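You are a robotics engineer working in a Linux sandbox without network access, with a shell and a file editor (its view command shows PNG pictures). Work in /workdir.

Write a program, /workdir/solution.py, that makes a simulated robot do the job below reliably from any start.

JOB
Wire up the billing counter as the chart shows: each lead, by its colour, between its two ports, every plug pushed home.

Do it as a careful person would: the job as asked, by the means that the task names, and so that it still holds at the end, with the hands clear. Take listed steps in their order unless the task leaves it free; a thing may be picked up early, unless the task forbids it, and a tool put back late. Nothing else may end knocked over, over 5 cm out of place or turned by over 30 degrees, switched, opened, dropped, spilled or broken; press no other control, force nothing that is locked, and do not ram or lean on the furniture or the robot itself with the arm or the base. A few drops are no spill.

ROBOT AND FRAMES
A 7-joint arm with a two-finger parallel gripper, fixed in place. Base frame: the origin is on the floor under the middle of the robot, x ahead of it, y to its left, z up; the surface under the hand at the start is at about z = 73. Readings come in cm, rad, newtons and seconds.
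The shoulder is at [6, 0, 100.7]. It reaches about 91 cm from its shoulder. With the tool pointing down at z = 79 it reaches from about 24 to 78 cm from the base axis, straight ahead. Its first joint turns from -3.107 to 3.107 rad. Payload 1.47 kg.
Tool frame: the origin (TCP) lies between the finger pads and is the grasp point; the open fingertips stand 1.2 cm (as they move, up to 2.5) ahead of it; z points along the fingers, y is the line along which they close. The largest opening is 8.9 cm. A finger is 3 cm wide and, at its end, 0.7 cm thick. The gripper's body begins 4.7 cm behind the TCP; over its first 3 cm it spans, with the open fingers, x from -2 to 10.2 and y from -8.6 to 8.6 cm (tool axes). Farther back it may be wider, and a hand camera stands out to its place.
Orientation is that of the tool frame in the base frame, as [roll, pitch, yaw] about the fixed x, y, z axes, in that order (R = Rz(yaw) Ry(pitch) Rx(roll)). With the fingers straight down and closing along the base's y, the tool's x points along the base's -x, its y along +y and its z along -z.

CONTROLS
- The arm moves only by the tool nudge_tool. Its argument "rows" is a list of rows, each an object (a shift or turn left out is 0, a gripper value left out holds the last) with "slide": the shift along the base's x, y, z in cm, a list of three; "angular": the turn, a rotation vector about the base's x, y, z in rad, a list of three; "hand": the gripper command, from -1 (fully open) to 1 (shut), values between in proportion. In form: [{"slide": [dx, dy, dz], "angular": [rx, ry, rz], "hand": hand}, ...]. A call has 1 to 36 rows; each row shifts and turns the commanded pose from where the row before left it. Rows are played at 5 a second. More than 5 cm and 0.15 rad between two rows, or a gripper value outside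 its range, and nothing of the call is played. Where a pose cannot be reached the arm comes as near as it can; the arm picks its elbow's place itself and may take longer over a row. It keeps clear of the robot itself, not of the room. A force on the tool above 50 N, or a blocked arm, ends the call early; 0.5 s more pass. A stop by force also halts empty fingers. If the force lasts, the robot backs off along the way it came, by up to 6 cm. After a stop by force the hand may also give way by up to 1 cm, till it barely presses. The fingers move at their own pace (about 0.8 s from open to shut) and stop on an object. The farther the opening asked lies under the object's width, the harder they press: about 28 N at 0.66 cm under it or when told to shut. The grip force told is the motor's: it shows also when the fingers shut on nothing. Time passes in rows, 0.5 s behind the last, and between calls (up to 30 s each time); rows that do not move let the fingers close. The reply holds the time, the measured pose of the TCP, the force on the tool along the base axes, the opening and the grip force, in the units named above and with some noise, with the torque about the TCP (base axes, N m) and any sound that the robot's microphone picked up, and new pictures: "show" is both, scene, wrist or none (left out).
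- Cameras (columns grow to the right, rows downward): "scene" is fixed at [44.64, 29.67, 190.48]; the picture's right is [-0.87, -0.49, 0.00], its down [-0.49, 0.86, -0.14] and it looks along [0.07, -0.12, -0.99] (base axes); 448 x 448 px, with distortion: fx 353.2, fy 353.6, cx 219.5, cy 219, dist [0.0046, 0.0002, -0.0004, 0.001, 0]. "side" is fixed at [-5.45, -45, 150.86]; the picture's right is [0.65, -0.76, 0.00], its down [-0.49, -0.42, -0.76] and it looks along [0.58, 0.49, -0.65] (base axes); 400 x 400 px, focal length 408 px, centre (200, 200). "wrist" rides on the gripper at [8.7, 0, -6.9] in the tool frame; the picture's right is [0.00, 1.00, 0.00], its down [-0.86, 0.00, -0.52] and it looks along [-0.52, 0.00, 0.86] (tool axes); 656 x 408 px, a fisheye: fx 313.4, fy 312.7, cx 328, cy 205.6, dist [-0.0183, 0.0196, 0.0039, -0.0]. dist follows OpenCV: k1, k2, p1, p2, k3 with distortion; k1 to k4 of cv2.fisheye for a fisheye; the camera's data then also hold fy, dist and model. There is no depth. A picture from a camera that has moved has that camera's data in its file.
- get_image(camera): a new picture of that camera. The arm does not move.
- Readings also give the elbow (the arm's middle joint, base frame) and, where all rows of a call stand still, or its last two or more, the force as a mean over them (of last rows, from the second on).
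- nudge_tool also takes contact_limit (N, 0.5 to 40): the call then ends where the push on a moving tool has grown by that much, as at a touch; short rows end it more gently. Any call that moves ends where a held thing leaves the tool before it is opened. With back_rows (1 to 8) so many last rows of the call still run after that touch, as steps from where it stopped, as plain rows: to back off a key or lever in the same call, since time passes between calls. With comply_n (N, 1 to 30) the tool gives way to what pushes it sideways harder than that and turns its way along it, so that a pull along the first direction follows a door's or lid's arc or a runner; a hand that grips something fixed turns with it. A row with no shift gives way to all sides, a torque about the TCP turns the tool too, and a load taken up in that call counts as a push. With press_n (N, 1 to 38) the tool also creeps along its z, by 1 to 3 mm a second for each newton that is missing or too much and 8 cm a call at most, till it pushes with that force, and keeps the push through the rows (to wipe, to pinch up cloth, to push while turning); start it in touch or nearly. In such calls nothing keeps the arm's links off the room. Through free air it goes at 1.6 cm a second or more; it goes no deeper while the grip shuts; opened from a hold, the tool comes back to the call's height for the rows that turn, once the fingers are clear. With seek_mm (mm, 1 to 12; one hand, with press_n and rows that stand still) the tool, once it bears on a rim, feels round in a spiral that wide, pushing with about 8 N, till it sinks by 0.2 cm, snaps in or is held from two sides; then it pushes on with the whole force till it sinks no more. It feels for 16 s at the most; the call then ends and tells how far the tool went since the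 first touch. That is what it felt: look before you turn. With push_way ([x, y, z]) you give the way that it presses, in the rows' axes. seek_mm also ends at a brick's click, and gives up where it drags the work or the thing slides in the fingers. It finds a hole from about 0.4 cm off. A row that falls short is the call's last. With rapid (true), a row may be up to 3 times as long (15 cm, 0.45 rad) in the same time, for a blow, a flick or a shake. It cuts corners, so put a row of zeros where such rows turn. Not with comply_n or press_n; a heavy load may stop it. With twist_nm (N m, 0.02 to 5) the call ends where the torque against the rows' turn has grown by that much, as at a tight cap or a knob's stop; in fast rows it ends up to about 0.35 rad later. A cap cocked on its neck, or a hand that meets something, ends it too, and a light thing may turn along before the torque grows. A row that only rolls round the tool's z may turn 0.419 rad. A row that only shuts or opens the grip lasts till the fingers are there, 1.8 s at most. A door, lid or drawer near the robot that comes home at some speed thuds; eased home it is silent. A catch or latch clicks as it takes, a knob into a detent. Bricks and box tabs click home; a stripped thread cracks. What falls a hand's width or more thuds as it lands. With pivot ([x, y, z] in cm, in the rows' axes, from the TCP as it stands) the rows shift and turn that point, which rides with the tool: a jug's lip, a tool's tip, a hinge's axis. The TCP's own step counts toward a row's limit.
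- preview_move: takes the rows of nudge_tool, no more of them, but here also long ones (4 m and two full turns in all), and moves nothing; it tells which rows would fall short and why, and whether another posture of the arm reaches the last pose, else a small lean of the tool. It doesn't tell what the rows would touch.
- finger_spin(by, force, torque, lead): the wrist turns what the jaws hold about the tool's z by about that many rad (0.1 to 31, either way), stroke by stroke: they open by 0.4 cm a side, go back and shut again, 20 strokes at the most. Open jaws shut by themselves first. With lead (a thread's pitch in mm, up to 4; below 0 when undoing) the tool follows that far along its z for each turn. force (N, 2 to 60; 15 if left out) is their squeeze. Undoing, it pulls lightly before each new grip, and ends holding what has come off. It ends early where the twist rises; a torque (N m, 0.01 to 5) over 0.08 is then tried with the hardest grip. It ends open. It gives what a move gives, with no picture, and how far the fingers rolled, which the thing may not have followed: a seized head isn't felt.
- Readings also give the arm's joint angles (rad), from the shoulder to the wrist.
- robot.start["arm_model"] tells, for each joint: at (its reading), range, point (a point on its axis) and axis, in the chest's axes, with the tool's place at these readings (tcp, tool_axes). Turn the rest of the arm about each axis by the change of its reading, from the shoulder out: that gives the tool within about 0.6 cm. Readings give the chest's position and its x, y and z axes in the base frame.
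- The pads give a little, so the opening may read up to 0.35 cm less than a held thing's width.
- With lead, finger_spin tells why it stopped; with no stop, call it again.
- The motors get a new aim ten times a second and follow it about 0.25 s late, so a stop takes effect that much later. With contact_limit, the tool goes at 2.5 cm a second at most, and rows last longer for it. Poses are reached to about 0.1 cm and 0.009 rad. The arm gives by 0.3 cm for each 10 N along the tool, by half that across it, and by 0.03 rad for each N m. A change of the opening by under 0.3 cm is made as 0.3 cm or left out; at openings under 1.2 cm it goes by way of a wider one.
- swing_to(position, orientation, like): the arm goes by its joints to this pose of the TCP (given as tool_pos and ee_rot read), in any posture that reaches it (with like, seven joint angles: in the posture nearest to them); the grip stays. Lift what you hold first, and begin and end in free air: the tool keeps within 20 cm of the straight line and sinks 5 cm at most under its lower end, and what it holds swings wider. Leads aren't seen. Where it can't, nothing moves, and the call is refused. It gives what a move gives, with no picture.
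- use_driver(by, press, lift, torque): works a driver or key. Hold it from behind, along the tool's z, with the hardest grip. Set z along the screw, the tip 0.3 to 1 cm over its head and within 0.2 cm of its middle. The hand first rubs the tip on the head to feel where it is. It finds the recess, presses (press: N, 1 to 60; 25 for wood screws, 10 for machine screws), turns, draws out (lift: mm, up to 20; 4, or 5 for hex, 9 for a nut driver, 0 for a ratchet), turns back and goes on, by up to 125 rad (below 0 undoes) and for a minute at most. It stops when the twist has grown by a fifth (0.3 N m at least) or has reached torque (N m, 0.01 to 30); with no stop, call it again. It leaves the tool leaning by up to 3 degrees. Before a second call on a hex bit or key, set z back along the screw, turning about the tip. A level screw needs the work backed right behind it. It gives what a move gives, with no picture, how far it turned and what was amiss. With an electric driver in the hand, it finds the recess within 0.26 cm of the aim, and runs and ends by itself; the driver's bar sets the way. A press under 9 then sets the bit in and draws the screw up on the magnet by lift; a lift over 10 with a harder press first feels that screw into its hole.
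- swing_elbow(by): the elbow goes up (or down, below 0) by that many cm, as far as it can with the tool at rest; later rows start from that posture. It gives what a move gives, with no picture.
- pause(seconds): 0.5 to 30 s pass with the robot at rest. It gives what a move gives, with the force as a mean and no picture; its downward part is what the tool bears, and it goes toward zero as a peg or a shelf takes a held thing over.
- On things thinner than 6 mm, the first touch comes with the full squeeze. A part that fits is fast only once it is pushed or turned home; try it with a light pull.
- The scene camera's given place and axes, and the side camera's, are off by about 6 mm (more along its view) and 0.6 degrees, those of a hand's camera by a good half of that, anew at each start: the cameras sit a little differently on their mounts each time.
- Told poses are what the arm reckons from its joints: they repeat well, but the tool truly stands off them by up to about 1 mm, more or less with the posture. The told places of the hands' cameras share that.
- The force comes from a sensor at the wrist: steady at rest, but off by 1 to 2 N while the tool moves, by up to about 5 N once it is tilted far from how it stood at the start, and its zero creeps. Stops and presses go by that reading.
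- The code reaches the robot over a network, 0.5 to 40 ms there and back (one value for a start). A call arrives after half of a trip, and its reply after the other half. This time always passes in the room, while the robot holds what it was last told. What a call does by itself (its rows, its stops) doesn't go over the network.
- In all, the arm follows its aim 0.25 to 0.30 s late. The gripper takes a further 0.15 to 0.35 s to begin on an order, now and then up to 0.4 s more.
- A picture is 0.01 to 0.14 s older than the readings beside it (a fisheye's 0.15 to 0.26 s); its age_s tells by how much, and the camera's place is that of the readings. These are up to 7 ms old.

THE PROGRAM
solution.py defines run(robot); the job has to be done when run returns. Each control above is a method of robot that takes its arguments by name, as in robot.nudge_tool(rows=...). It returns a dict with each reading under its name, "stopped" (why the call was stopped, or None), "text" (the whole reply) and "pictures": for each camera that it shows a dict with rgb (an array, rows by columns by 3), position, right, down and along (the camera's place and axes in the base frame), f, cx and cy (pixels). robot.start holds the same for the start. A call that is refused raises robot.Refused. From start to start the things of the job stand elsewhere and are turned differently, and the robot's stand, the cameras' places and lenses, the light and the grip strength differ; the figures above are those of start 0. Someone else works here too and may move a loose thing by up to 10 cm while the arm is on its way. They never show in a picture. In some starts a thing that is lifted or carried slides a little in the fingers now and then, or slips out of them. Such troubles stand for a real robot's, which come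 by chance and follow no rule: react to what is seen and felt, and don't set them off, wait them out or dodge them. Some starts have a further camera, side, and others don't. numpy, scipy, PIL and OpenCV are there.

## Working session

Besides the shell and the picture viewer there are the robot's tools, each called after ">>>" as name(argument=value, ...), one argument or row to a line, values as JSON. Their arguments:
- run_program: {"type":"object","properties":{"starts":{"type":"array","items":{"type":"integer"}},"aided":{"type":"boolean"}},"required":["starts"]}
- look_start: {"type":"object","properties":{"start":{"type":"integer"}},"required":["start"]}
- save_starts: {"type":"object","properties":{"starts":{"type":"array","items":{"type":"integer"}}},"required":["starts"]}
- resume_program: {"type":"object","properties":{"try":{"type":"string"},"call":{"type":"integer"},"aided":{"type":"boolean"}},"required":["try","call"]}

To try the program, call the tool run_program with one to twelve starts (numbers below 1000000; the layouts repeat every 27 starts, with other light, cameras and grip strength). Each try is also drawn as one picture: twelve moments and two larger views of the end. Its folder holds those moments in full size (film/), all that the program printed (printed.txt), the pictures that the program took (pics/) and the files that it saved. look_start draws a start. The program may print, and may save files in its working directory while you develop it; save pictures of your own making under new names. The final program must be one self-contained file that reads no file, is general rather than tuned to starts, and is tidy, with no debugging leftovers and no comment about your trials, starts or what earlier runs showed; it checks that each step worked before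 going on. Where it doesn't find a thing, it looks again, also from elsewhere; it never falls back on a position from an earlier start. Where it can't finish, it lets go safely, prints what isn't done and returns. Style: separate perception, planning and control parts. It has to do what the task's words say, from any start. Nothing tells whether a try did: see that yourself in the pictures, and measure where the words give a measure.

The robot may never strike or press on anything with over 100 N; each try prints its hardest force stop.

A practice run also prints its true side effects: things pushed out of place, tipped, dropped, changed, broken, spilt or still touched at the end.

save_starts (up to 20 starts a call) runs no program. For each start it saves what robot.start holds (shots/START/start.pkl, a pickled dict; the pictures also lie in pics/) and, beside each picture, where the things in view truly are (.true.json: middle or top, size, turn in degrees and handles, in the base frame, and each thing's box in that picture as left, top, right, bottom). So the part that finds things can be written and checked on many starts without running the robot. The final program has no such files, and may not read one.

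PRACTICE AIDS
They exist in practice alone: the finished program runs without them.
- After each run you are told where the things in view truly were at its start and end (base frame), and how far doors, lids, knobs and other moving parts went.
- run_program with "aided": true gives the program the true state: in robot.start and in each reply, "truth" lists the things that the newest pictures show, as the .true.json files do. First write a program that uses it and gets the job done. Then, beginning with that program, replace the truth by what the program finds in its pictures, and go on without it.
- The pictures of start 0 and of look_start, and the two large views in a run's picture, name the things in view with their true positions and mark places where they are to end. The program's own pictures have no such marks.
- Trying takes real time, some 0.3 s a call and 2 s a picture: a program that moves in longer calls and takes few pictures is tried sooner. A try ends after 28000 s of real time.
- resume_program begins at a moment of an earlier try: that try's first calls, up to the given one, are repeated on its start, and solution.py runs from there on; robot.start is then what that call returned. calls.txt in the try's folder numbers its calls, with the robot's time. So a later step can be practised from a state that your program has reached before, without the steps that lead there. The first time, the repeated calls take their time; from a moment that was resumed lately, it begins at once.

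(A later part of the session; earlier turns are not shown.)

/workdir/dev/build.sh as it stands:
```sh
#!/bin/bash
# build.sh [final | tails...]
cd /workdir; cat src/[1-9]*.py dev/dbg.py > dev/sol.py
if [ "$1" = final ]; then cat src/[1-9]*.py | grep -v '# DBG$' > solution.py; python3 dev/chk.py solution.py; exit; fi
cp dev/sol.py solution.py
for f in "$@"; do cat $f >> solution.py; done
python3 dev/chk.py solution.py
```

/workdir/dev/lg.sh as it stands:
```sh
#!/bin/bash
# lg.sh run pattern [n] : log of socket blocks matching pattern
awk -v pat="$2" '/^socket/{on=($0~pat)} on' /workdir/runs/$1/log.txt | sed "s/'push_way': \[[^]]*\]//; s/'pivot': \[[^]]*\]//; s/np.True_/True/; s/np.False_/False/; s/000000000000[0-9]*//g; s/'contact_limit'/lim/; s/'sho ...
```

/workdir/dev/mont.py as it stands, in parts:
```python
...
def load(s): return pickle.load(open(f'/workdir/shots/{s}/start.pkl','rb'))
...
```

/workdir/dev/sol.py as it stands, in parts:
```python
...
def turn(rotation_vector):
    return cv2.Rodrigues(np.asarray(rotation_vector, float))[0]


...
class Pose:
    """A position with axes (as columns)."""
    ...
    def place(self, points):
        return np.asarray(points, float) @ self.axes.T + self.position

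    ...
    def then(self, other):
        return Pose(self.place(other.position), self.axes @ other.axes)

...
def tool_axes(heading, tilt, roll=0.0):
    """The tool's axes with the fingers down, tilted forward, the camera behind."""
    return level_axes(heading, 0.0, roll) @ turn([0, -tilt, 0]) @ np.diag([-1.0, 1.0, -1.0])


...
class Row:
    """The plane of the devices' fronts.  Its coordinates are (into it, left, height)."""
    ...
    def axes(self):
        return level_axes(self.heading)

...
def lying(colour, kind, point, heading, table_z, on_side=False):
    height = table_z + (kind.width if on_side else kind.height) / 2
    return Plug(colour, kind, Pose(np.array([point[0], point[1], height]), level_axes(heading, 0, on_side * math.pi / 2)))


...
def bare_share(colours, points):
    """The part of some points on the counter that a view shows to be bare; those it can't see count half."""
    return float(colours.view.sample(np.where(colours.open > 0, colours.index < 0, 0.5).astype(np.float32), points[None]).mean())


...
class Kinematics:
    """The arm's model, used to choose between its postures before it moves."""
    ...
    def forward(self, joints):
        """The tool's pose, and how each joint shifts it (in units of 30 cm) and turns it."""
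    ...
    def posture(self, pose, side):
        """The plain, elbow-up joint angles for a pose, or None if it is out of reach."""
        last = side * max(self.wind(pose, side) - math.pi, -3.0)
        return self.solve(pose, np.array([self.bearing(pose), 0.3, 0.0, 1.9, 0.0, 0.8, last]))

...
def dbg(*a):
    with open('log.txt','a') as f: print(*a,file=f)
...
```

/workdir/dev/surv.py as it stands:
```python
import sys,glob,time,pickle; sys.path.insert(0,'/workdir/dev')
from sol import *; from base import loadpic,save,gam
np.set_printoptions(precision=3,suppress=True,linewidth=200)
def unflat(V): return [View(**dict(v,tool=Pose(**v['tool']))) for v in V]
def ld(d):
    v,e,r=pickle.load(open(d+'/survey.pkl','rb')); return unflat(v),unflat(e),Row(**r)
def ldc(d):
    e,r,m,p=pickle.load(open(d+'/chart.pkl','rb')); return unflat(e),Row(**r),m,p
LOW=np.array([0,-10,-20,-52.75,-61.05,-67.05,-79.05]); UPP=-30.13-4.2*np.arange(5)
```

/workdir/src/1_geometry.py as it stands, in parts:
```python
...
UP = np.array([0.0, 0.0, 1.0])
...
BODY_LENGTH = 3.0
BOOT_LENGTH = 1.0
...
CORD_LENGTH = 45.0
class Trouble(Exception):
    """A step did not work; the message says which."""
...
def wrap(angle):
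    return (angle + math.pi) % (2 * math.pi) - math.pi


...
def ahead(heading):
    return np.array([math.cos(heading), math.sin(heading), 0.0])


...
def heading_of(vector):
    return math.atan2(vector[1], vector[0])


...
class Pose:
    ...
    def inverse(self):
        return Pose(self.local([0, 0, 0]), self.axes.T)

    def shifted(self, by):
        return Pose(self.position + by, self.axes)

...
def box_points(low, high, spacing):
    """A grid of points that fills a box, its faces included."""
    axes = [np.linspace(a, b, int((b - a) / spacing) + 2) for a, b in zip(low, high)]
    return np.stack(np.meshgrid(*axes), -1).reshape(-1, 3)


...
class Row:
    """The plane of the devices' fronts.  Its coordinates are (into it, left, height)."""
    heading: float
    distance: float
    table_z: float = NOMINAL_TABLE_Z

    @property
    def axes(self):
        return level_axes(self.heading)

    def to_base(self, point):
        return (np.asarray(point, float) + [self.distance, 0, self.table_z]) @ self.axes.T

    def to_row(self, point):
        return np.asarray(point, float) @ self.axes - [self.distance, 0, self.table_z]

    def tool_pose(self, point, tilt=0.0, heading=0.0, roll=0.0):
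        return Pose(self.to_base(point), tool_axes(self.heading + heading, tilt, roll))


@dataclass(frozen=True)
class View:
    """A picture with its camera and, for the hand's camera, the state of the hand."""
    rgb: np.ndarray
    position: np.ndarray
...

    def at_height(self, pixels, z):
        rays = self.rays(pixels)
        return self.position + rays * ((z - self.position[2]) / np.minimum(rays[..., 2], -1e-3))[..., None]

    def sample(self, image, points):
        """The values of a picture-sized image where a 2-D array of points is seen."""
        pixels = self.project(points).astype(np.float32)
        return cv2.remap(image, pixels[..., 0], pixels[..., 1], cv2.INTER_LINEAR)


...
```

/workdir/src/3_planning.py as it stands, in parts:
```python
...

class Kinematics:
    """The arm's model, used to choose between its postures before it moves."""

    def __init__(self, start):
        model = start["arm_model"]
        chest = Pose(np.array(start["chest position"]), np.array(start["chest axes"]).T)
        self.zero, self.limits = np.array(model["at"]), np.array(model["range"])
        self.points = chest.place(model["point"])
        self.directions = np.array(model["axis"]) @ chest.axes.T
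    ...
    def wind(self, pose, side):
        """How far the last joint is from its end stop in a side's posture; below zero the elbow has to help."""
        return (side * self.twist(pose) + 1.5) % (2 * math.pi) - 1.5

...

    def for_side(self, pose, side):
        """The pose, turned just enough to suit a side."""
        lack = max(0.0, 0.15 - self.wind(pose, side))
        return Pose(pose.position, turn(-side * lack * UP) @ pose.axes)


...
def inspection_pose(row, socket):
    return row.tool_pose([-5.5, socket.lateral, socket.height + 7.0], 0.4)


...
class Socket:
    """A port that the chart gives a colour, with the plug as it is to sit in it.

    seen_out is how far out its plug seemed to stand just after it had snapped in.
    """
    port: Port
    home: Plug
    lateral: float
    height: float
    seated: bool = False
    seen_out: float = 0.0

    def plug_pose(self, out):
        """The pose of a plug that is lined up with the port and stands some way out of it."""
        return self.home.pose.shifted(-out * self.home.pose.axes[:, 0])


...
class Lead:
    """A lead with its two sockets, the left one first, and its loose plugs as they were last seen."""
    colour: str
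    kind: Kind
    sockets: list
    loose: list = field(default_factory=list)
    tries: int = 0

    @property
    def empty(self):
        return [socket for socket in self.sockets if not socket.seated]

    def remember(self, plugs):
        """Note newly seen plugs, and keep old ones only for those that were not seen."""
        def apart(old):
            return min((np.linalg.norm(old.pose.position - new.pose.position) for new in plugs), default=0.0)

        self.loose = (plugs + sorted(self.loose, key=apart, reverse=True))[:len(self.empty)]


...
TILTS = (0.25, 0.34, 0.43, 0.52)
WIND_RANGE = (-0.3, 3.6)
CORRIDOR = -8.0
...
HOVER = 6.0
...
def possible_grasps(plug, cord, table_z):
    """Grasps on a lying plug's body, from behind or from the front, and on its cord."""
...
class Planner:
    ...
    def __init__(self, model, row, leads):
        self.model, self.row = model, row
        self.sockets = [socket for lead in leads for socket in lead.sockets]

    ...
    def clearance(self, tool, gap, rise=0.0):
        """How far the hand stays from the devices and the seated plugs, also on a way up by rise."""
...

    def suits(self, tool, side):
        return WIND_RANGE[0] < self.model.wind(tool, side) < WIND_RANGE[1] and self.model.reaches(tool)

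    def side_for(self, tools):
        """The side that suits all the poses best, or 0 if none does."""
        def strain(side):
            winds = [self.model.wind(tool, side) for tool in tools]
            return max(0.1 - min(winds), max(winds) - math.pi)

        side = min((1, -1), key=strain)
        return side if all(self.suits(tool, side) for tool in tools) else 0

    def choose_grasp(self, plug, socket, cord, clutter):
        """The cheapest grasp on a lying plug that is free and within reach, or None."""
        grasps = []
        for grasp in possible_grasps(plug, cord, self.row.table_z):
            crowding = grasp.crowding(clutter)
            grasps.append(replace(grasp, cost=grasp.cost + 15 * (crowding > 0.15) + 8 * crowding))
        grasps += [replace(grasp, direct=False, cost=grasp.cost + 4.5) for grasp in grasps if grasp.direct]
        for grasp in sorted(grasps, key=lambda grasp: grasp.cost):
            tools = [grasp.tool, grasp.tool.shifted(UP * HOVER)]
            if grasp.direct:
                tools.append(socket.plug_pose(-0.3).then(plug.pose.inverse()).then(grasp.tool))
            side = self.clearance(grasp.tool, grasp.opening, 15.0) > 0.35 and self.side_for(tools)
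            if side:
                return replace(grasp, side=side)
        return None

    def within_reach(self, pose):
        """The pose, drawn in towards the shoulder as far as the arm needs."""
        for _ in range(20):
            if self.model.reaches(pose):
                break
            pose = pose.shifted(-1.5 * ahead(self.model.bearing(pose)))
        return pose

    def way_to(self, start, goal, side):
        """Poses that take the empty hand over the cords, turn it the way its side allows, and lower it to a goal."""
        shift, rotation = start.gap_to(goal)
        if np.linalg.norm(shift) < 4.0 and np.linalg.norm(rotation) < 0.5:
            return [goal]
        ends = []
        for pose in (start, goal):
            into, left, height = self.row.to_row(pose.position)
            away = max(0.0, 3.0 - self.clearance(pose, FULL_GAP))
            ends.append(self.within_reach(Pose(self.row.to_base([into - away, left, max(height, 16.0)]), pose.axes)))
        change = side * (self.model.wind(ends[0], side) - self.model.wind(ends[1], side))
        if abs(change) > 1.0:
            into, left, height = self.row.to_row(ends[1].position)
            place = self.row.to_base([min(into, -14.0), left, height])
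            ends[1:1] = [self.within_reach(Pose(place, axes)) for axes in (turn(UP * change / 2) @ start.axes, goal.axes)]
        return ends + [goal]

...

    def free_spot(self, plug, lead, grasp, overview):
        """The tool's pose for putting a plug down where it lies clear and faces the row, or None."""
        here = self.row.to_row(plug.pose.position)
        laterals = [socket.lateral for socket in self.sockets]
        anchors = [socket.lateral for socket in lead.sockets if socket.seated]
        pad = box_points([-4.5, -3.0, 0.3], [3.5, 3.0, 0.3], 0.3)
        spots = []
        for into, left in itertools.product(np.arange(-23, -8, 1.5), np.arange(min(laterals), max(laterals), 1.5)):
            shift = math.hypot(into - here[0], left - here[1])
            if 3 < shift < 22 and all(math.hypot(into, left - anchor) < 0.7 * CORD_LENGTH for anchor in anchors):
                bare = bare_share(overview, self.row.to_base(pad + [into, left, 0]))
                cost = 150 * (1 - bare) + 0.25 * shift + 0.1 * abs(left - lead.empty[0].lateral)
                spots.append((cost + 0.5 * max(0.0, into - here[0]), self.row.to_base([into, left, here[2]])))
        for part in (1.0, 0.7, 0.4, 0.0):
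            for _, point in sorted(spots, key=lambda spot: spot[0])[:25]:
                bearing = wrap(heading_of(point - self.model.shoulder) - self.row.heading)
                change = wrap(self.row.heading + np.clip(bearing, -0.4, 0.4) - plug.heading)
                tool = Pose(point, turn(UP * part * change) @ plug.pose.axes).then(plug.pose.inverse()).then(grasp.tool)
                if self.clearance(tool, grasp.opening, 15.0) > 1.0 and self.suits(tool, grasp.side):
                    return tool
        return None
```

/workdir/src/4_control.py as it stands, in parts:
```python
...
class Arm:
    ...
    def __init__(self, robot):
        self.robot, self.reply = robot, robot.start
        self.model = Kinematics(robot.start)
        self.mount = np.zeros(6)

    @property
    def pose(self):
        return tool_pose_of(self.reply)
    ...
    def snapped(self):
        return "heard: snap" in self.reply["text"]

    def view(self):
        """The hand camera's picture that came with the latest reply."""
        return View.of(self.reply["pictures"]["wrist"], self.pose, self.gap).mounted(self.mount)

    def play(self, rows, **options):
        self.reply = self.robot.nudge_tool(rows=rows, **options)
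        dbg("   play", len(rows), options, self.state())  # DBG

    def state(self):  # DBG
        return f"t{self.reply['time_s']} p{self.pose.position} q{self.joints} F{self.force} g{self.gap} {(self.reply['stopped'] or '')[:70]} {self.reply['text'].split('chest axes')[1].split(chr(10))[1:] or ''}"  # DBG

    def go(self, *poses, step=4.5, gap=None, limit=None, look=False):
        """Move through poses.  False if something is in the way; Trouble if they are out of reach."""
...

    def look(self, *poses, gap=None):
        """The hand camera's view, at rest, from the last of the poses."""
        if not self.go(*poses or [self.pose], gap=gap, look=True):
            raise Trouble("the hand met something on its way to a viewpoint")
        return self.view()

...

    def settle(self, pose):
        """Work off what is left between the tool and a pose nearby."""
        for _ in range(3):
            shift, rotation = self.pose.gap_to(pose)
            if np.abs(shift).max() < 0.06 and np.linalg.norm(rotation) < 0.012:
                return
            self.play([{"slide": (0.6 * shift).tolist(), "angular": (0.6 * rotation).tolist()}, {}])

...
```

View /workdir/tmp/s.png

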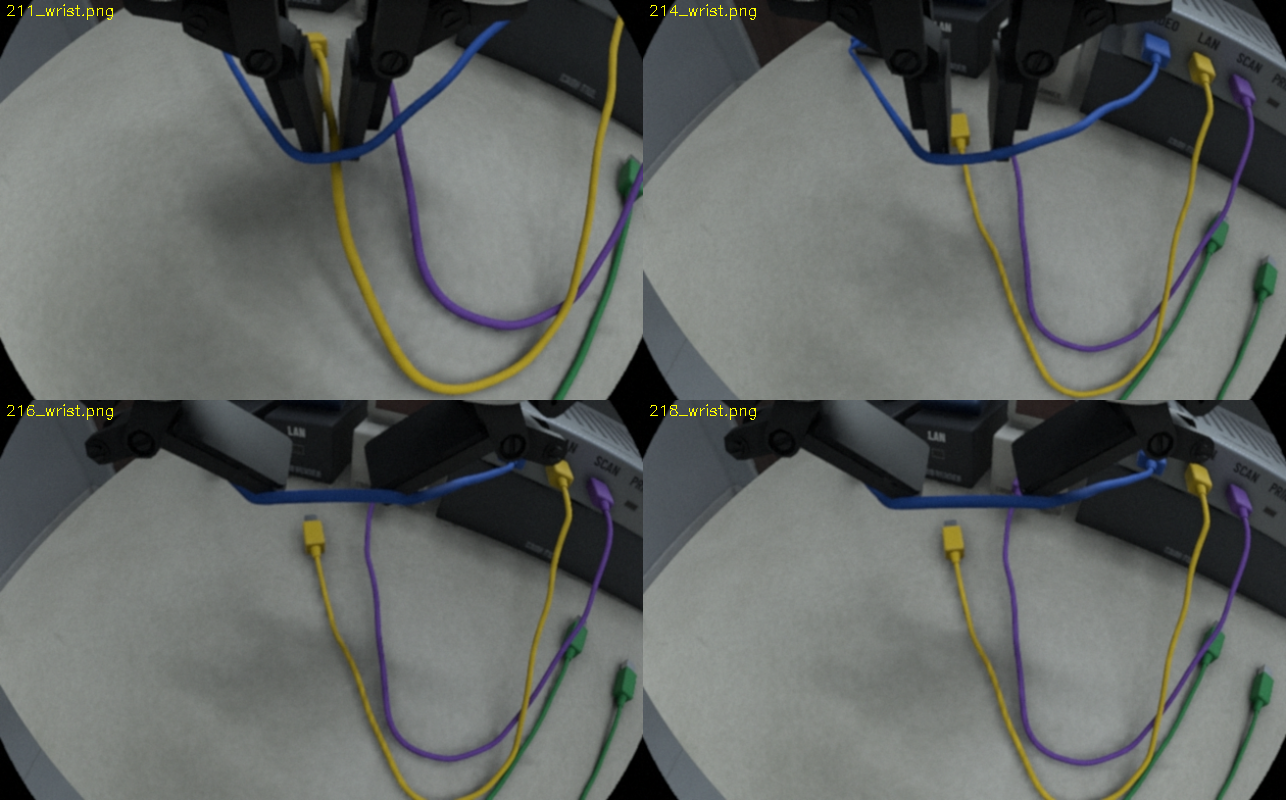

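View /workdir/runs/019_start1/film.png

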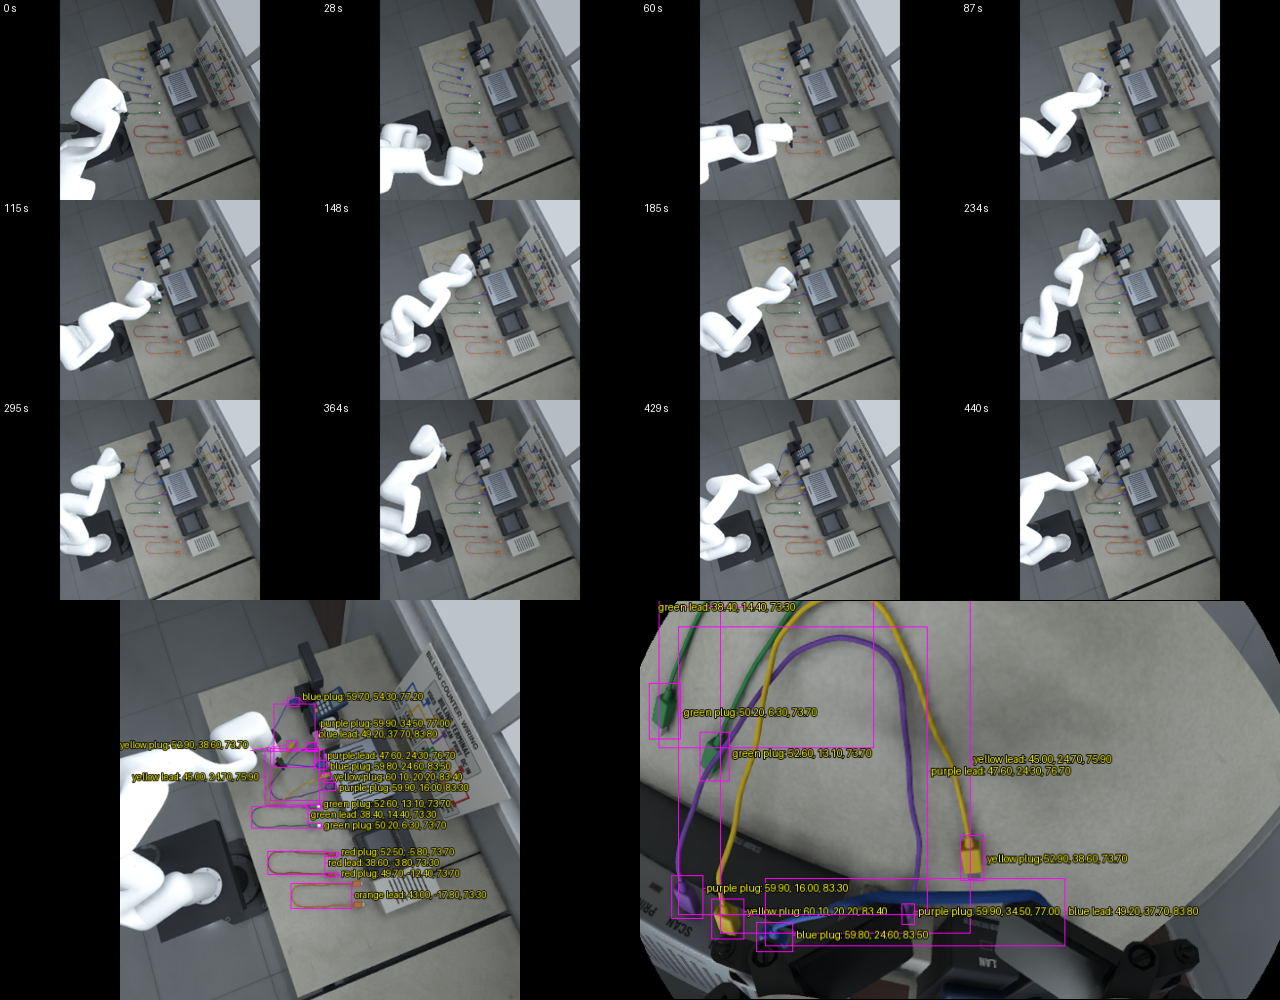

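```bash
cd /workdir/dev; bash build.sh >/dev/null; cat > t_sw.py <<'E'
from surv import *
import pickle
st=pickle.load(open('/workdir/shots/4/start.pkl','rb'))
m=Kinematics(st)
for a,b in (([-2.25,0.85,2.45,2.62,-0.73,1.12,-2.25],[0.14,-0.44,-0.02,2.45,-0.01,1.12,-2.98]),([-2.25,0.85,2.45,2.62,-0.73,1.12,-2.25],[-0.74,-0.01,0,2.05,0,1.11,2.39]),([-1.01,0.32,0.9,2.57,-1.19,0.3,-1.91],[0.14,-0.44,-0.02,2.45,-0.01,1.12,-2.98])):
    for q in np.linspace(a,b,7):
        t=m.forward(q)[0]; print(t.position.round(0),t.axes[:,2].round(2),end=' | ')
    print()
row=Row(0,61.4)
for r in (35,42,50,58,66):
    out=[]
    for tw in (0.2,0.4,0.6,0.8,1.0,1.3):
        pose=Pose(np.array([6+r,0,76.]),tool_axes(-tw,0.25))
        q=m.posture(pose,-1)
        if q is None: out.append('   -   ')
        else:
            # elbow height
            link=Pose(np.zeros(3),np.eye(3))
            for p,d,ang in list(zip(m.points,m.directions,q-m.zero))[:3]:
                R=turn(d*ang); link=link.then(Pose(p-R@p,R))
            e=link.place(m.points[3]); out.append(f'z{e[2]:.0f} y{e[1]:.0f} q2{q[1]:.1f}')
    print(r,out)
E
python3 t_sw.py; cd ..; dev/lg.sh 018_start0 "red 2 try 1" 200 | head -20
```

```text
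[40.  1. 97.] [ 0.24 -0.07 -0.97] | [36.  5. 87.] [-0.14 -0.03 -0.99] | [32.  4. 80.] [-0.39 -0.13 -0.91] | [31.  1. 79.] [-0.47 -0.24 -0.85] | [34. -1. 82.] [-0.4  -0.29 -0.87] | [38.  0. 89.] [-0.21 -0.23 -0.95] | [40.  4. 97.] [ 0.01  0.   -1.  ] | 
[40.  1. 97.] [ 0.24 -0.07 -0.97] | [40.  0. 90.] [-0.05  0.07 -1.  ] | [39. -3. 84.] [-0.27  0.13 -0.95] | [38. -9. 81.] [-0.37  0.15 -0.92] | [ 39. -16.  82.] [-0.35  0.13 -0.93] | [ 40. -24.  87.] [-0.22  0.08 -0.97] | [ 40. -31.  97.] [-0.01  0.01 -1.  ] | 
[46.  1. 76.] [ 0.23 -0.07 -0.97] | [46. -3. 77.] [ 0.17 -0.25 -0.96] | [46. -6. 81.] [ 0.11 -0.36 -0.93] | [46. -6. 85.] [ 0.07 -0.39 -0.92] | [45. -4. 89.] [ 0.04 -0.34 -0.94] | [43. -1. 93.] [ 0.02 -0.21 -0.98] | [40.  4. 97.] [ 0.01  0.   -1.  ] | 
35 ['z130 y4 q20.1', 'z129 y8 q20.2', 'z126 y15 q20.5', '   -   ', '   -   ', '   -   ']
42 ['z128 y6 q20.3', 'z127 y10 q20.4', 'z123 y18 q20.6', '   -   ', '   -   ', '   -   ']
50 ['z125 y7 q20.4', 'z124 y12 q20.6', 'z117 y21 q20.9', '   -   ', '   -   ', '   -   ']
58 ['z122 y7 q20.6', 'z119 y14 q20.8', 'z104 y24 q21.4', '   -   ', '   -   ', '   -   ']
66 ['z117 y8 q20.8', 'z112 y15 q21.1', '   -   ', '   -   ', '   -   ', '   -   ']
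socket red 2 try 1 486.3
   play 5 {} t488.2 p[39.93 -3.23 96.96] q[-0.1  -0.76  0.04  2.8  -0.06  0.71 -2.93] F[-0.3  1.  -0.6] g2.67  
   swing -1 t495.4 p[ 40.04 -11.55  97.04] q[-0.37 -0.37  0.04  2.4   0.02  1.11  2.8 ] F[ 0.1 -0.2 -0.1] g2.67  
   play 4 {show} t497.5 p[ 40.03 -11.55  97.03] q[-0.37 -0.37  0.04  2.4   0.02  1.11  2.8 ] F[ 0.1  0.1 -0.2] g8.88  
  plug [-14.62  -8.25] 0.39 0.88 cord 26 -> 2 direct cost 1.4 at -0.6 w1.4 o3.0 side -1 tilt 0.25 k 52
  plug [-14.62  -8.25] 0.39 0.88 cord 26 -> -30 direct cost 1.4 at -0.6 w1.4 o3.0 side -1 tilt 0.25 k 53
  plug [-11.88 -14.96] 0.38 0.85 cord 26 -> 2 direct cost 1.4 at -0.6 w1.4 o3.0 side -1 tilt 0.25 k 54
  plug [-11.88 -14.96] 0.38 0.85 cord 26 -> -30 direct cost 1.4 at -0.6 w1.4 o3.0 side -1 tilt 0.25 k 55
   play 10 {show} t501.9 p[45.66 -8.62 81.94] q[-0.18 -0.03 -0.06  2.63  0.41  0.36  2.14] F[-0.4  0.4 -0.4] g3.53  
  plug [-14.66  -8.25] 0.39 0.9 cord 26 -> 2 direct cost 1.4 at -0.6 w1.4 o3.0 side -1 tilt 0.25 k 56
   play 1 {lim: 10} t503.9 p[45.62 -8.6  78.9 ] q[-0.17  0.07 -0.04  2.63  0.53  0.28  2.05] F[-0.4  0.4 -0.4] g3.0  
   play 5 {lim: 6} t505.7 p[45.61 -8.7  75.98] q[-0.2   0.17  0.02  2.61  0.73  0.2   1.87] F[-0.2  0.3 -0.4] g3.0  
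   play 2 {} t506.7 p[45.6  -8.71 75.99] q[-0.2   0.17  0.02  2.61  0.73  0.2   1.87] F[-0.4  0.4 -0.4] g3.0  
   play 2 {} t507.6 p[45.62 -8.56 75.89] q[-0.2   0.18  0.03  2.61  0.73  0.18  1.87] F[-0.3  0.3 -0.3] g3.0  
   play 2 {} t508.6 p[45.63 -8.6  75.97] q[-0.2   0.17  0.02  2.61  0.72  0.2   1.88] F[-0.5  0.3 -0.7] g3.0  
   play 1 {} t509.9 p[45.63 -8.6  75.97] q[-0.2   0.17  0.02  2.61  0.72  0.2   1.88] F[-0.4  0.3 -0.7] g1.39  
   play 16 {lim: 9} t511.9 p[45.57 -8.54 75.98] q[ 0.84  0.35 -0.99  2.54  1.2   0.43  1.55] F[-0.2  0.5 -0.5] g1.39 @ 1: TOUCH
TROUBLE the lead caught on something
   play 1 {} t513.0 p[45.57 -8.57 76.  ] q[ 0.84  0.35 -0.99  2.54  1.2   0.43  1.55] F[-0.3  0.4 -0.5] g2.61  
```

```bash
cd /workdir; cat runs/*/log.txt | grep -o "heard: [^']*" | sort | uniq -c; cat runs/*/log.txt | grep "^  seated" | awk '{print $2,$3}' | sort -n | awk '{a[NR]=$1; f[NR]=$2} END{print NR, a[1],a[2],a[int(NR/4)],a[int(NR/2)],a[int(3*NR/4)],a[NR-1],a[NR]}'; cat runs/*/log.txt | grep "^  seated" | awk '{print $3}' | sort -n | head -5; dev/lg.sh 018_start1 "green 1 try 1" 190
```

```text
      2 heard: pop
     73 heard: snap
      1 heard: thud
71 -0.15 -0.13 0.0 0.05 0.13 0.35 0.68
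0.78
0.79
0.8
0.83
0.83
socket green 1 try 1 475.1
   play 5 {} t476.8 p[40.03 -6.3  96.9 ] q[-0.28 -0.74  0.12  2.8   0.04  0.68 -3.01] F[-0.8 -0.5 -0.1] g2.69  ['stops so far: 1, the hardest at 78 N']
   swing 1 t478.4 p[39.97 13.34 96.96] q[ 0.38 -0.35 -0.01  2.39 -0.    1.11 -2.76] F[-0.4 -0.1  0.2] g2.69  ['stops so far: 1, the hardest at 78 N']
   play 4 {show} t480.5 p[39.97 13.32 96.96] q[ 0.38 -0.35 -0.01  2.39 -0.    1.11 -2.76] F[-0.4 -0.1  0.1] g8.87  ['stops so far: 1, the hardest at 78 N']
  plug [-8.53 13.04] 0.37 0.82 cord 26 -> 2 direct cost 1.4 at -0.6 w1.7 o3.3 side -1 tilt 0.25 k 56
   play 2 {} t482.8 p[39.97 13.32 97.08] q[ 0.38 -0.35 -0.01  2.38 -0.    1.11 -2.76] F[-0.4 -0.3  0.2] g8.87  ['stops so far: 1, the hardest at 78 N']
   swing -1 t489.9 p[39.98 12.64 97.03] q[ 0.29 -0.36  0.06  2.4   0.02  1.11  2.97] F[-0.3 -0.5  0.1] g8.87  ['stops so far: 1, the hardest at 78 N']
   play 10 {show} t493.2 p[51.81 12.63 81.92] q[0.23 0.14 0.03 2.44 0.08 0.31 2.96] F[-0.3  0.   0.2] g3.55  ['stops so far: 1, the hardest at 78 N']
  plug [-8.55 13.12] 0.39 0.91 cord 26 -> 2 direct cost 1.4 at -0.6 w1.7 o3.3 side -1 tilt 0.25 k 57
   play 1 {lim: 10} t495.2 p[51.81 12.78 78.93] q[0.23 0.23 0.04 2.44 0.09 0.22 2.94] F[-0.5 -0.2  0.2] g3.25  ['stops so far: 1, the hardest at 78 N']
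   play 5 {lim: 6} t497.0 p[51.78 12.67 75.97] q[ 0.34  0.32 -0.04  2.44  0.26  0.13  2.8 ] F[-0.5 -0.1  0.1] g3.25  ['stops so far: 1, the hardest at 78 N']
   play 1 {} t498.3 p[51.78 12.67 75.96] q[ 0.34  0.32 -0.04  2.44  0.25  0.13  2.8 ] F[-0.5 -0.2  0.2] g1.72  ['stops so far: 1, the hardest at 78 N']
   play 18 {lim: 9} t512.1 p[54.75  2.04 79.32] q[ 1.23  0.63 -1.15  2.3   1.14  0.57  2.39] F[-0.2 -0.2  0.2] g1.68  ['stops so far: 1, the hardest at 78 N']
   play 4 {show} t513.5 p[54.78  1.89 79.42] q[ 1.24  0.63 -1.15  2.31  1.14  0.56  2.39] F[-0.7  0.   0.1] g1.68  ['stops so far: 1, the hardest at 78 N']
  held [ 0.09 -0.01] drop 0.08 pitch 0.03 fit 0.88 port [0.02 0.01] 0.76 k 58
   play 3 {} t514.9 p[57.08  1.88 79.3 ] q[ 1.16  0.68 -1.11  2.22  1.13  0.61  2.4 ] F[-0.8 -0.3  0.1] g1.68  ['stops so far: 1, the hardest at 78 N']
   play 8 {'press_n': 10.0, , 'comply_n': 2, } t517.0 p[58.44  1.8  79.26] q[ 1.11  0.71 -1.09  2.16  1.12  0.64  2.42] F[-9.8  0.   1.9] g1.68  ['stops so far: 1, the hardest at 78 N']
  out [0.31 0.06 0.09] [-9.8  0.   1.9]  
   play 8 {'press_n': 20.0, , 'comply_n': 2, } t519.1 p[58.97  1.81 79.25] q[ 1.1   0.72 -1.08  2.14  1.11  0.64  2.43] F[-19.1  -0.5   0.9] g1.68  ['heard: snap', 'stops so far: 1, the hard
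  out [-0.22  0.05  0.1 ] [-19.1  -0.5   0.9]  SNAP
   play 8 {'press_n': 1.0, , 'comply_n': 2, } t521.3 p[58.91  1.82 79.16] q[ 1.1   0.71 -1.07  2.16  1.15  0.6   2.4 ] F[-1.4 -0.7 -1. ] g1.68  ['stops so far: 1, the hardest at 78 N']
   play 1 {} t522.4 p[58.91  1.83 79.17] q[ 1.1   0.71 -1.07  2.16  1.15  0.6   2.4 ] F[-0.4 -0.2 -0.1] g2.69  ['stops so far: 1, the hardest at 78 N']
   play 3 {} t523.6 p[58.26  1.74 81.53] q[ 1.18  0.66 -1.15  2.19  1.07  0.62  2.44] F[-0.4 -0.3  0.2] g2.69  ['stops so far: 1, the hardest at 78 N']
   play 5 {show} t525.1 p[56.02  2.03 84.23] q[ 1.3   0.42 -1.22  2.36  1.14  0.43  2.13] F[-0.2 -0.4 -0.2] g2.69  ['stops so far: 1, the hardest at 78 N']
  seated 0.0 0.9 k 59
```

```bash
cd /workdir; python3 - <<'E'
import re
def sub(path, old, new):
    s=open(path).read(); assert s.count(old)==1,(path,old[:50],s.count(old)); open(path,'w').write(s.replace(old,new))
def between(path, a, b, new):
    s=open(path).read(); i=s.index(a); j=s.index(b,i) if b else len(s); open(path,'w').write(s[:i]+new+s[j:])
G,P,C,J='src/1_geometry.py','src/3_planning.py','src/4_control.py','src/5_job.py'
between(G,'    def at_height(','    def sample(','')
sub(P,'''    def for_side(self, pose, side):''','''    def upright_way(self, joints):
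        """Postures with the upper arm upright, by which an elbow that has swung far round gets back with the hand high."""
        upright = np.array([joints[0], 0.0, joints[2], 1.8, 0.0, 1.35, joints[6]])
        return [upright, upright + joints[2] * np.array([1, 0, -1, 0, 0, 0, 0])]

    def for_side(self, pose, side):''')
sub(P,'''    return row.tool_pose([-5.5, socket.lateral, socket.height + 7.0], 0.4)''','''    return row.tool_pose([-5.5, socket.lateral, TRAVEL_HEIGHT + 1.5], 0.4)''')
sub(P,'''class Kinematics:''','''TRAVEL_HEIGHT = 16.0


class Kinematics:''')
sub(P,'''    seen_out is how far out its plug seemed to stand just after it had snapped in.
    """''','''    Once its plug has snapped in, held tells how it sat in the tool frame, and seen_out how far out it seemed to stand.
    """''')
sub(P,'''    seen_out: float = 0.0
''','''    held: Pose = None
    seen_out: float = 0.0
''')
sub(P,'''    """A lead with its two sockets, the left one first, and its loose plugs as they were last seen."""''',
'''    """A lead with its two sockets, the left one first, and its loose plugs as they were last seen.

    tries and grasps tell what has been tried since one of its plugs last went home.
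    """''')
sub(P,'''    tries: int = 0

''','''    tries: int = 0
    grasps: list = field(default_factory=list)

''')
sub(P,'''    def remember(self, plugs):''','''    @property
    def anchors(self):
        """Where the cord leaves the plugs that are seated."""
        return [socket.plug_pose(BODY_LENGTH / 2 + BOOT_LENGTH).position for socket in self.sockets if socket.seated]

    def resting_heading(self, plug, point):
        """How a plug will point if it is put down at a point: away from the middle of its springy cord."""
        middle = plug.pose.place([-CORD_LENGTH / 2, 0, 0])[:2]
        for end in (self.anchors + [point]) * 5:
            middle = end[:2] + CORD_LENGTH / 2 * ahead(heading_of(middle - end[:2]))[:2]
        return heading_of(point[:2] - middle)

    def stretch(self, start, end):
        """By how much fingers that may be in the loop of the finished lead would overstretch it on a way."""
        before, after = (sum(np.linalg.norm(point - anchor) for anchor in self.anchors) for point in (start, end))
        return max(0.0, after - max(before, CORD_LENGTH - 6)) if not self.empty and before < CORD_LENGTH + 3 else 0.0

    def remember(self, plugs):''')
sub(P,'WIND_RANGE = (-0.3, 3.6)','WIND_RANGE = (-0.55, 3.6)')
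sub(P,'''        self.model, self.row = model, row
        self.sockets''','''        self.model, self.row, self.leads = model, row, leads
        self.sockets''')
between(P,'    def suits(self','    def within_reach(','''    def suits(self, tool, side):
        return WIND_RANGE[0] < self.model.wind(tool, side) < WIND_RANGE[1] and self.model.posture(tool, side) is not None

    def strain(self, tools):
        """By how much the last joint falls short of some poses on the side that suits them best, and that side."""
        winds = {side: [self.model.wind(tool, side) for tool in tools] for side in (1, -1)}
        return min((max(0.1 - min(each), max(each) - math.pi), side) for side, each in winds.items())

    @staticmethod
    def poses_for(grasp, plug, socket):
        """The poses of the tool that a grasp has to allow."""
        pushing = socket.plug_pose(-0.3).then(plug.pose.inverse()).then(grasp.tool)
        return [grasp.tool, grasp.tool.shifted(UP * HOVER)] + [pushing] * grasp.direct

    def with_side(self, grasp, plug, socket):
        """The grasp with its side and the cost of the strain on it."""
        strain, side = self.strain(self.poses_for(grasp, plug, socket))
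        return replace(grasp, side=side, cost=grasp.cost + 2 * max(0.0, strain) + 8 * max(0.0, strain - 0.35))

    def allows(self, grasp, plug, socket):
        return (self.clearance(grasp.tool, grasp.opening, 15.0) > 0.35
                and all(self.suits(tool, grasp.side) for tool in self.poses_for(grasp, plug, socket)))

    def choose_grasp(self, lead, plug, socket, cord, clutter):
        """The cheapest grasp on a lying plug that is free, within reach and not tried in vain, or None."""
        grasps = []
        for grasp in possible_grasps(plug, cord, self.row.table_z):
            crowding = grasp.crowding(clutter)
            grasp = replace(grasp, cost=grasp.cost + 15 * (crowding > 0.15) + 8 * crowding)
            for each in [grasp] + [replace(grasp, direct=False, cost=grasp.cost + 4.5)] * grasp.direct:
                repeats = sum(old.direct == each.direct and np.linalg.norm(old.spot.position - each.spot.position) < 1.2
                              for old in lead.grasps)
                grasps.append(self.with_side(replace(each, cost=each.cost + 6 * repeats), plug, socket))
        return next((grasp for grasp in sorted(grasps, key=lambda grasp: grasp.cost)
                     if self.allows(grasp, plug, socket)), None)

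''')
sub(P,'max(height, 16.0)','max(height, TRAVEL_HEIGHT)')
between(P,'    def free_spot(',None,'''    def resting_places(self, lead, plug, socket, grasp, overview):
        """Where a plug might be put down, best first: each as (the plug as it will lie, its next grasp)."""
        here = self.row.to_row(plug.pose.position)
        laterals = [each.lateral for each in self.sockets]
        pad = box_points([-4.5, -3.0, 0.0], [3.5, 3.0, 0.0], 0.3)
        places = []
        for into, left in itertools.product(np.arange(-23, -6, 1.5), np.arange(min(laterals) - 6, max(laterals), 1.5)):
            point = self.row.to_base([into, left, 0.0])
            shift = point - self.row.to_base(here * [1, 1, 0])
            if 3 < np.linalg.norm(shift) < 22 and all(np.linalg.norm(point - anchor) < 0.75 * CORD_LENGTH
                                                      for anchor in lead.anchors):
                resting = lying(plug.colour, plug.kind, point, lead.resting_heading(plug, point), self.row.table_z)
                then = self.with_side(next(possible_grasps(resting, [], self.row.table_z)), resting, socket)
                cost = (then.cost + 100 * (1 - bare_share(overview, resting.pose.place(pad))) + 0.25 * np.linalg.norm(shift)
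                        + 3 * sum(other.stretch(grasp.spot.position, grasp.spot.position + shift) for other in self.leads)
                        + 5 * sum(np.linalg.norm(old.spot.position - point) < 3 for old in lead.grasps))
                places.append((cost, resting, then))
        return [place[1:] for place in sorted(places, key=lambda place: place[0])]

    def free_spot(self, lead, plug, socket, grasp, overview):
        """The tool's pose for putting a plug down where it lies clear and, if that can be, ready for its socket."""
        places = self.resting_places(lead, plug, socket, grasp, overview)[:60]
        ready = (resting for resting, then in places if self.allows(then, resting, socket))
        for resting in itertools.chain(ready, (resting for resting, _ in places)):
            for part in (1.0, 0.5, 0.0):
                axes = turn(UP * part * wrap(resting.heading - plug.heading)) @ plug.pose.axes
                tool = Pose(resting.pose.position, axes).then(plug.pose.inverse()).then(grasp.tool)
                if self.clearance(tool, grasp.opening, 15.0) > 1.0 and self.suits(tool, grasp.side):
                    return tool
        raise Trouble("there was no room to put a plug down")
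''')

# control
sub(C,'''        self.mount = np.zeros(6)

    @property
    def pose''','''        self.mount, self.idle_force = np.zeros(6), np.zeros(3)

    @property
    def pose''')
sub(C,'''    @property
    def joints(self):''','''    @property
    def pull(self):
        """The force on the hand, less what the sensor read at the latest viewpoint."""
        return self.force - self.idle_force

    @property
    def holding(self):
        return self.reply["grasp_force"] > 5 and self.gap > 0.12

    @property
    def joints(self):''')
sub(C,'''        return "heard: snap" in self.reply["text"]''','''        return any(line.startswith("heard:") and "snap" in line for line in self.reply["text"].splitlines())''')
between(C,'    def play(','    def state(','''    def call(self, control, **arguments):
        try:
            self.reply = control(**arguments)
        except self.robot.Refused as refusal:
            raise Trouble(f"the robot refused a move ({refusal})") from refusal

    def play(self, rows, **options):
        self.call(self.robot.nudge_tool, rows=rows, **options)
        dbg("   play", len(rows), options, self.state())  # DBG

''')
between(C,'    def look(','    def settle(','''    def look(self, *poses, gap=None, limit=None):
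        """The hand camera's view, at rest, from the last of the poses."""
        if not self.go(*poses or [self.pose], gap=gap, limit=limit, look=True):
            raise Trouble("the hand met something on its way to a viewpoint")
        self.idle_force = self.force
        return self.view()

    def swing_to(self, pose, like):
        self.call(self.robot.swing_to, position=pose.position.tolist(), like=like.tolist(),
                  orientation=Rotation.from_matrix(pose.axes).as_euler("xyz").tolist())
        dbg("   swing", self.state())  # DBG
        if self.reply["stopped"]:
            raise Trouble("the arm was stopped while it swung round")

    def swing(self, pose, side):
        """Go to a pose in free air by the joints, and end in the plain posture of a side."""
        pose = self.model.for_side(pose, side)
        like = self.model.posture(pose, side)
        if like is None:
            raise Trouble("a pose was out of the arm's reach")
        try:
            self.swing_to(pose, like)
        except Trouble:
            dbg("NOTE upright")  # DBG
            for joints in self.model.upright_way(self.joints):
                self.swing_to(self.model.forward(joints)[0], joints)
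            self.swing_to(pose, like)

''')
E
grep -n "heard" runs/018_start1/log.txt | head -2 | cut -c1-250
```

```text
51:   play 8 {'press_n': 20.0, 'push_way': [0.9999993719170278, 0.0011207879147502435, 0.0], 'comply_n': 2, 'pivot': [3.59097552649777, 0.13243475036977664, -2.398891404258128]} t109.2 p[58.87 16.07 85.82] q[ 0.31  0.28 -0.    2.1  -0.15  0.55 -2.71]
77:   play 8 {'press_n': 26.0, 'push_way': [0.9999993719170278, 0.0011207879147502435, 0.0], 'comply_n': 2, 'pivot': [3.5929251296680205, 0.10552371607073428, -2.3619293869076916]} t149.9 p[58.95 34.57 79.39] q[ 0.68  0.64 -0.08  1.73 -0.17  0.59 -2.
```

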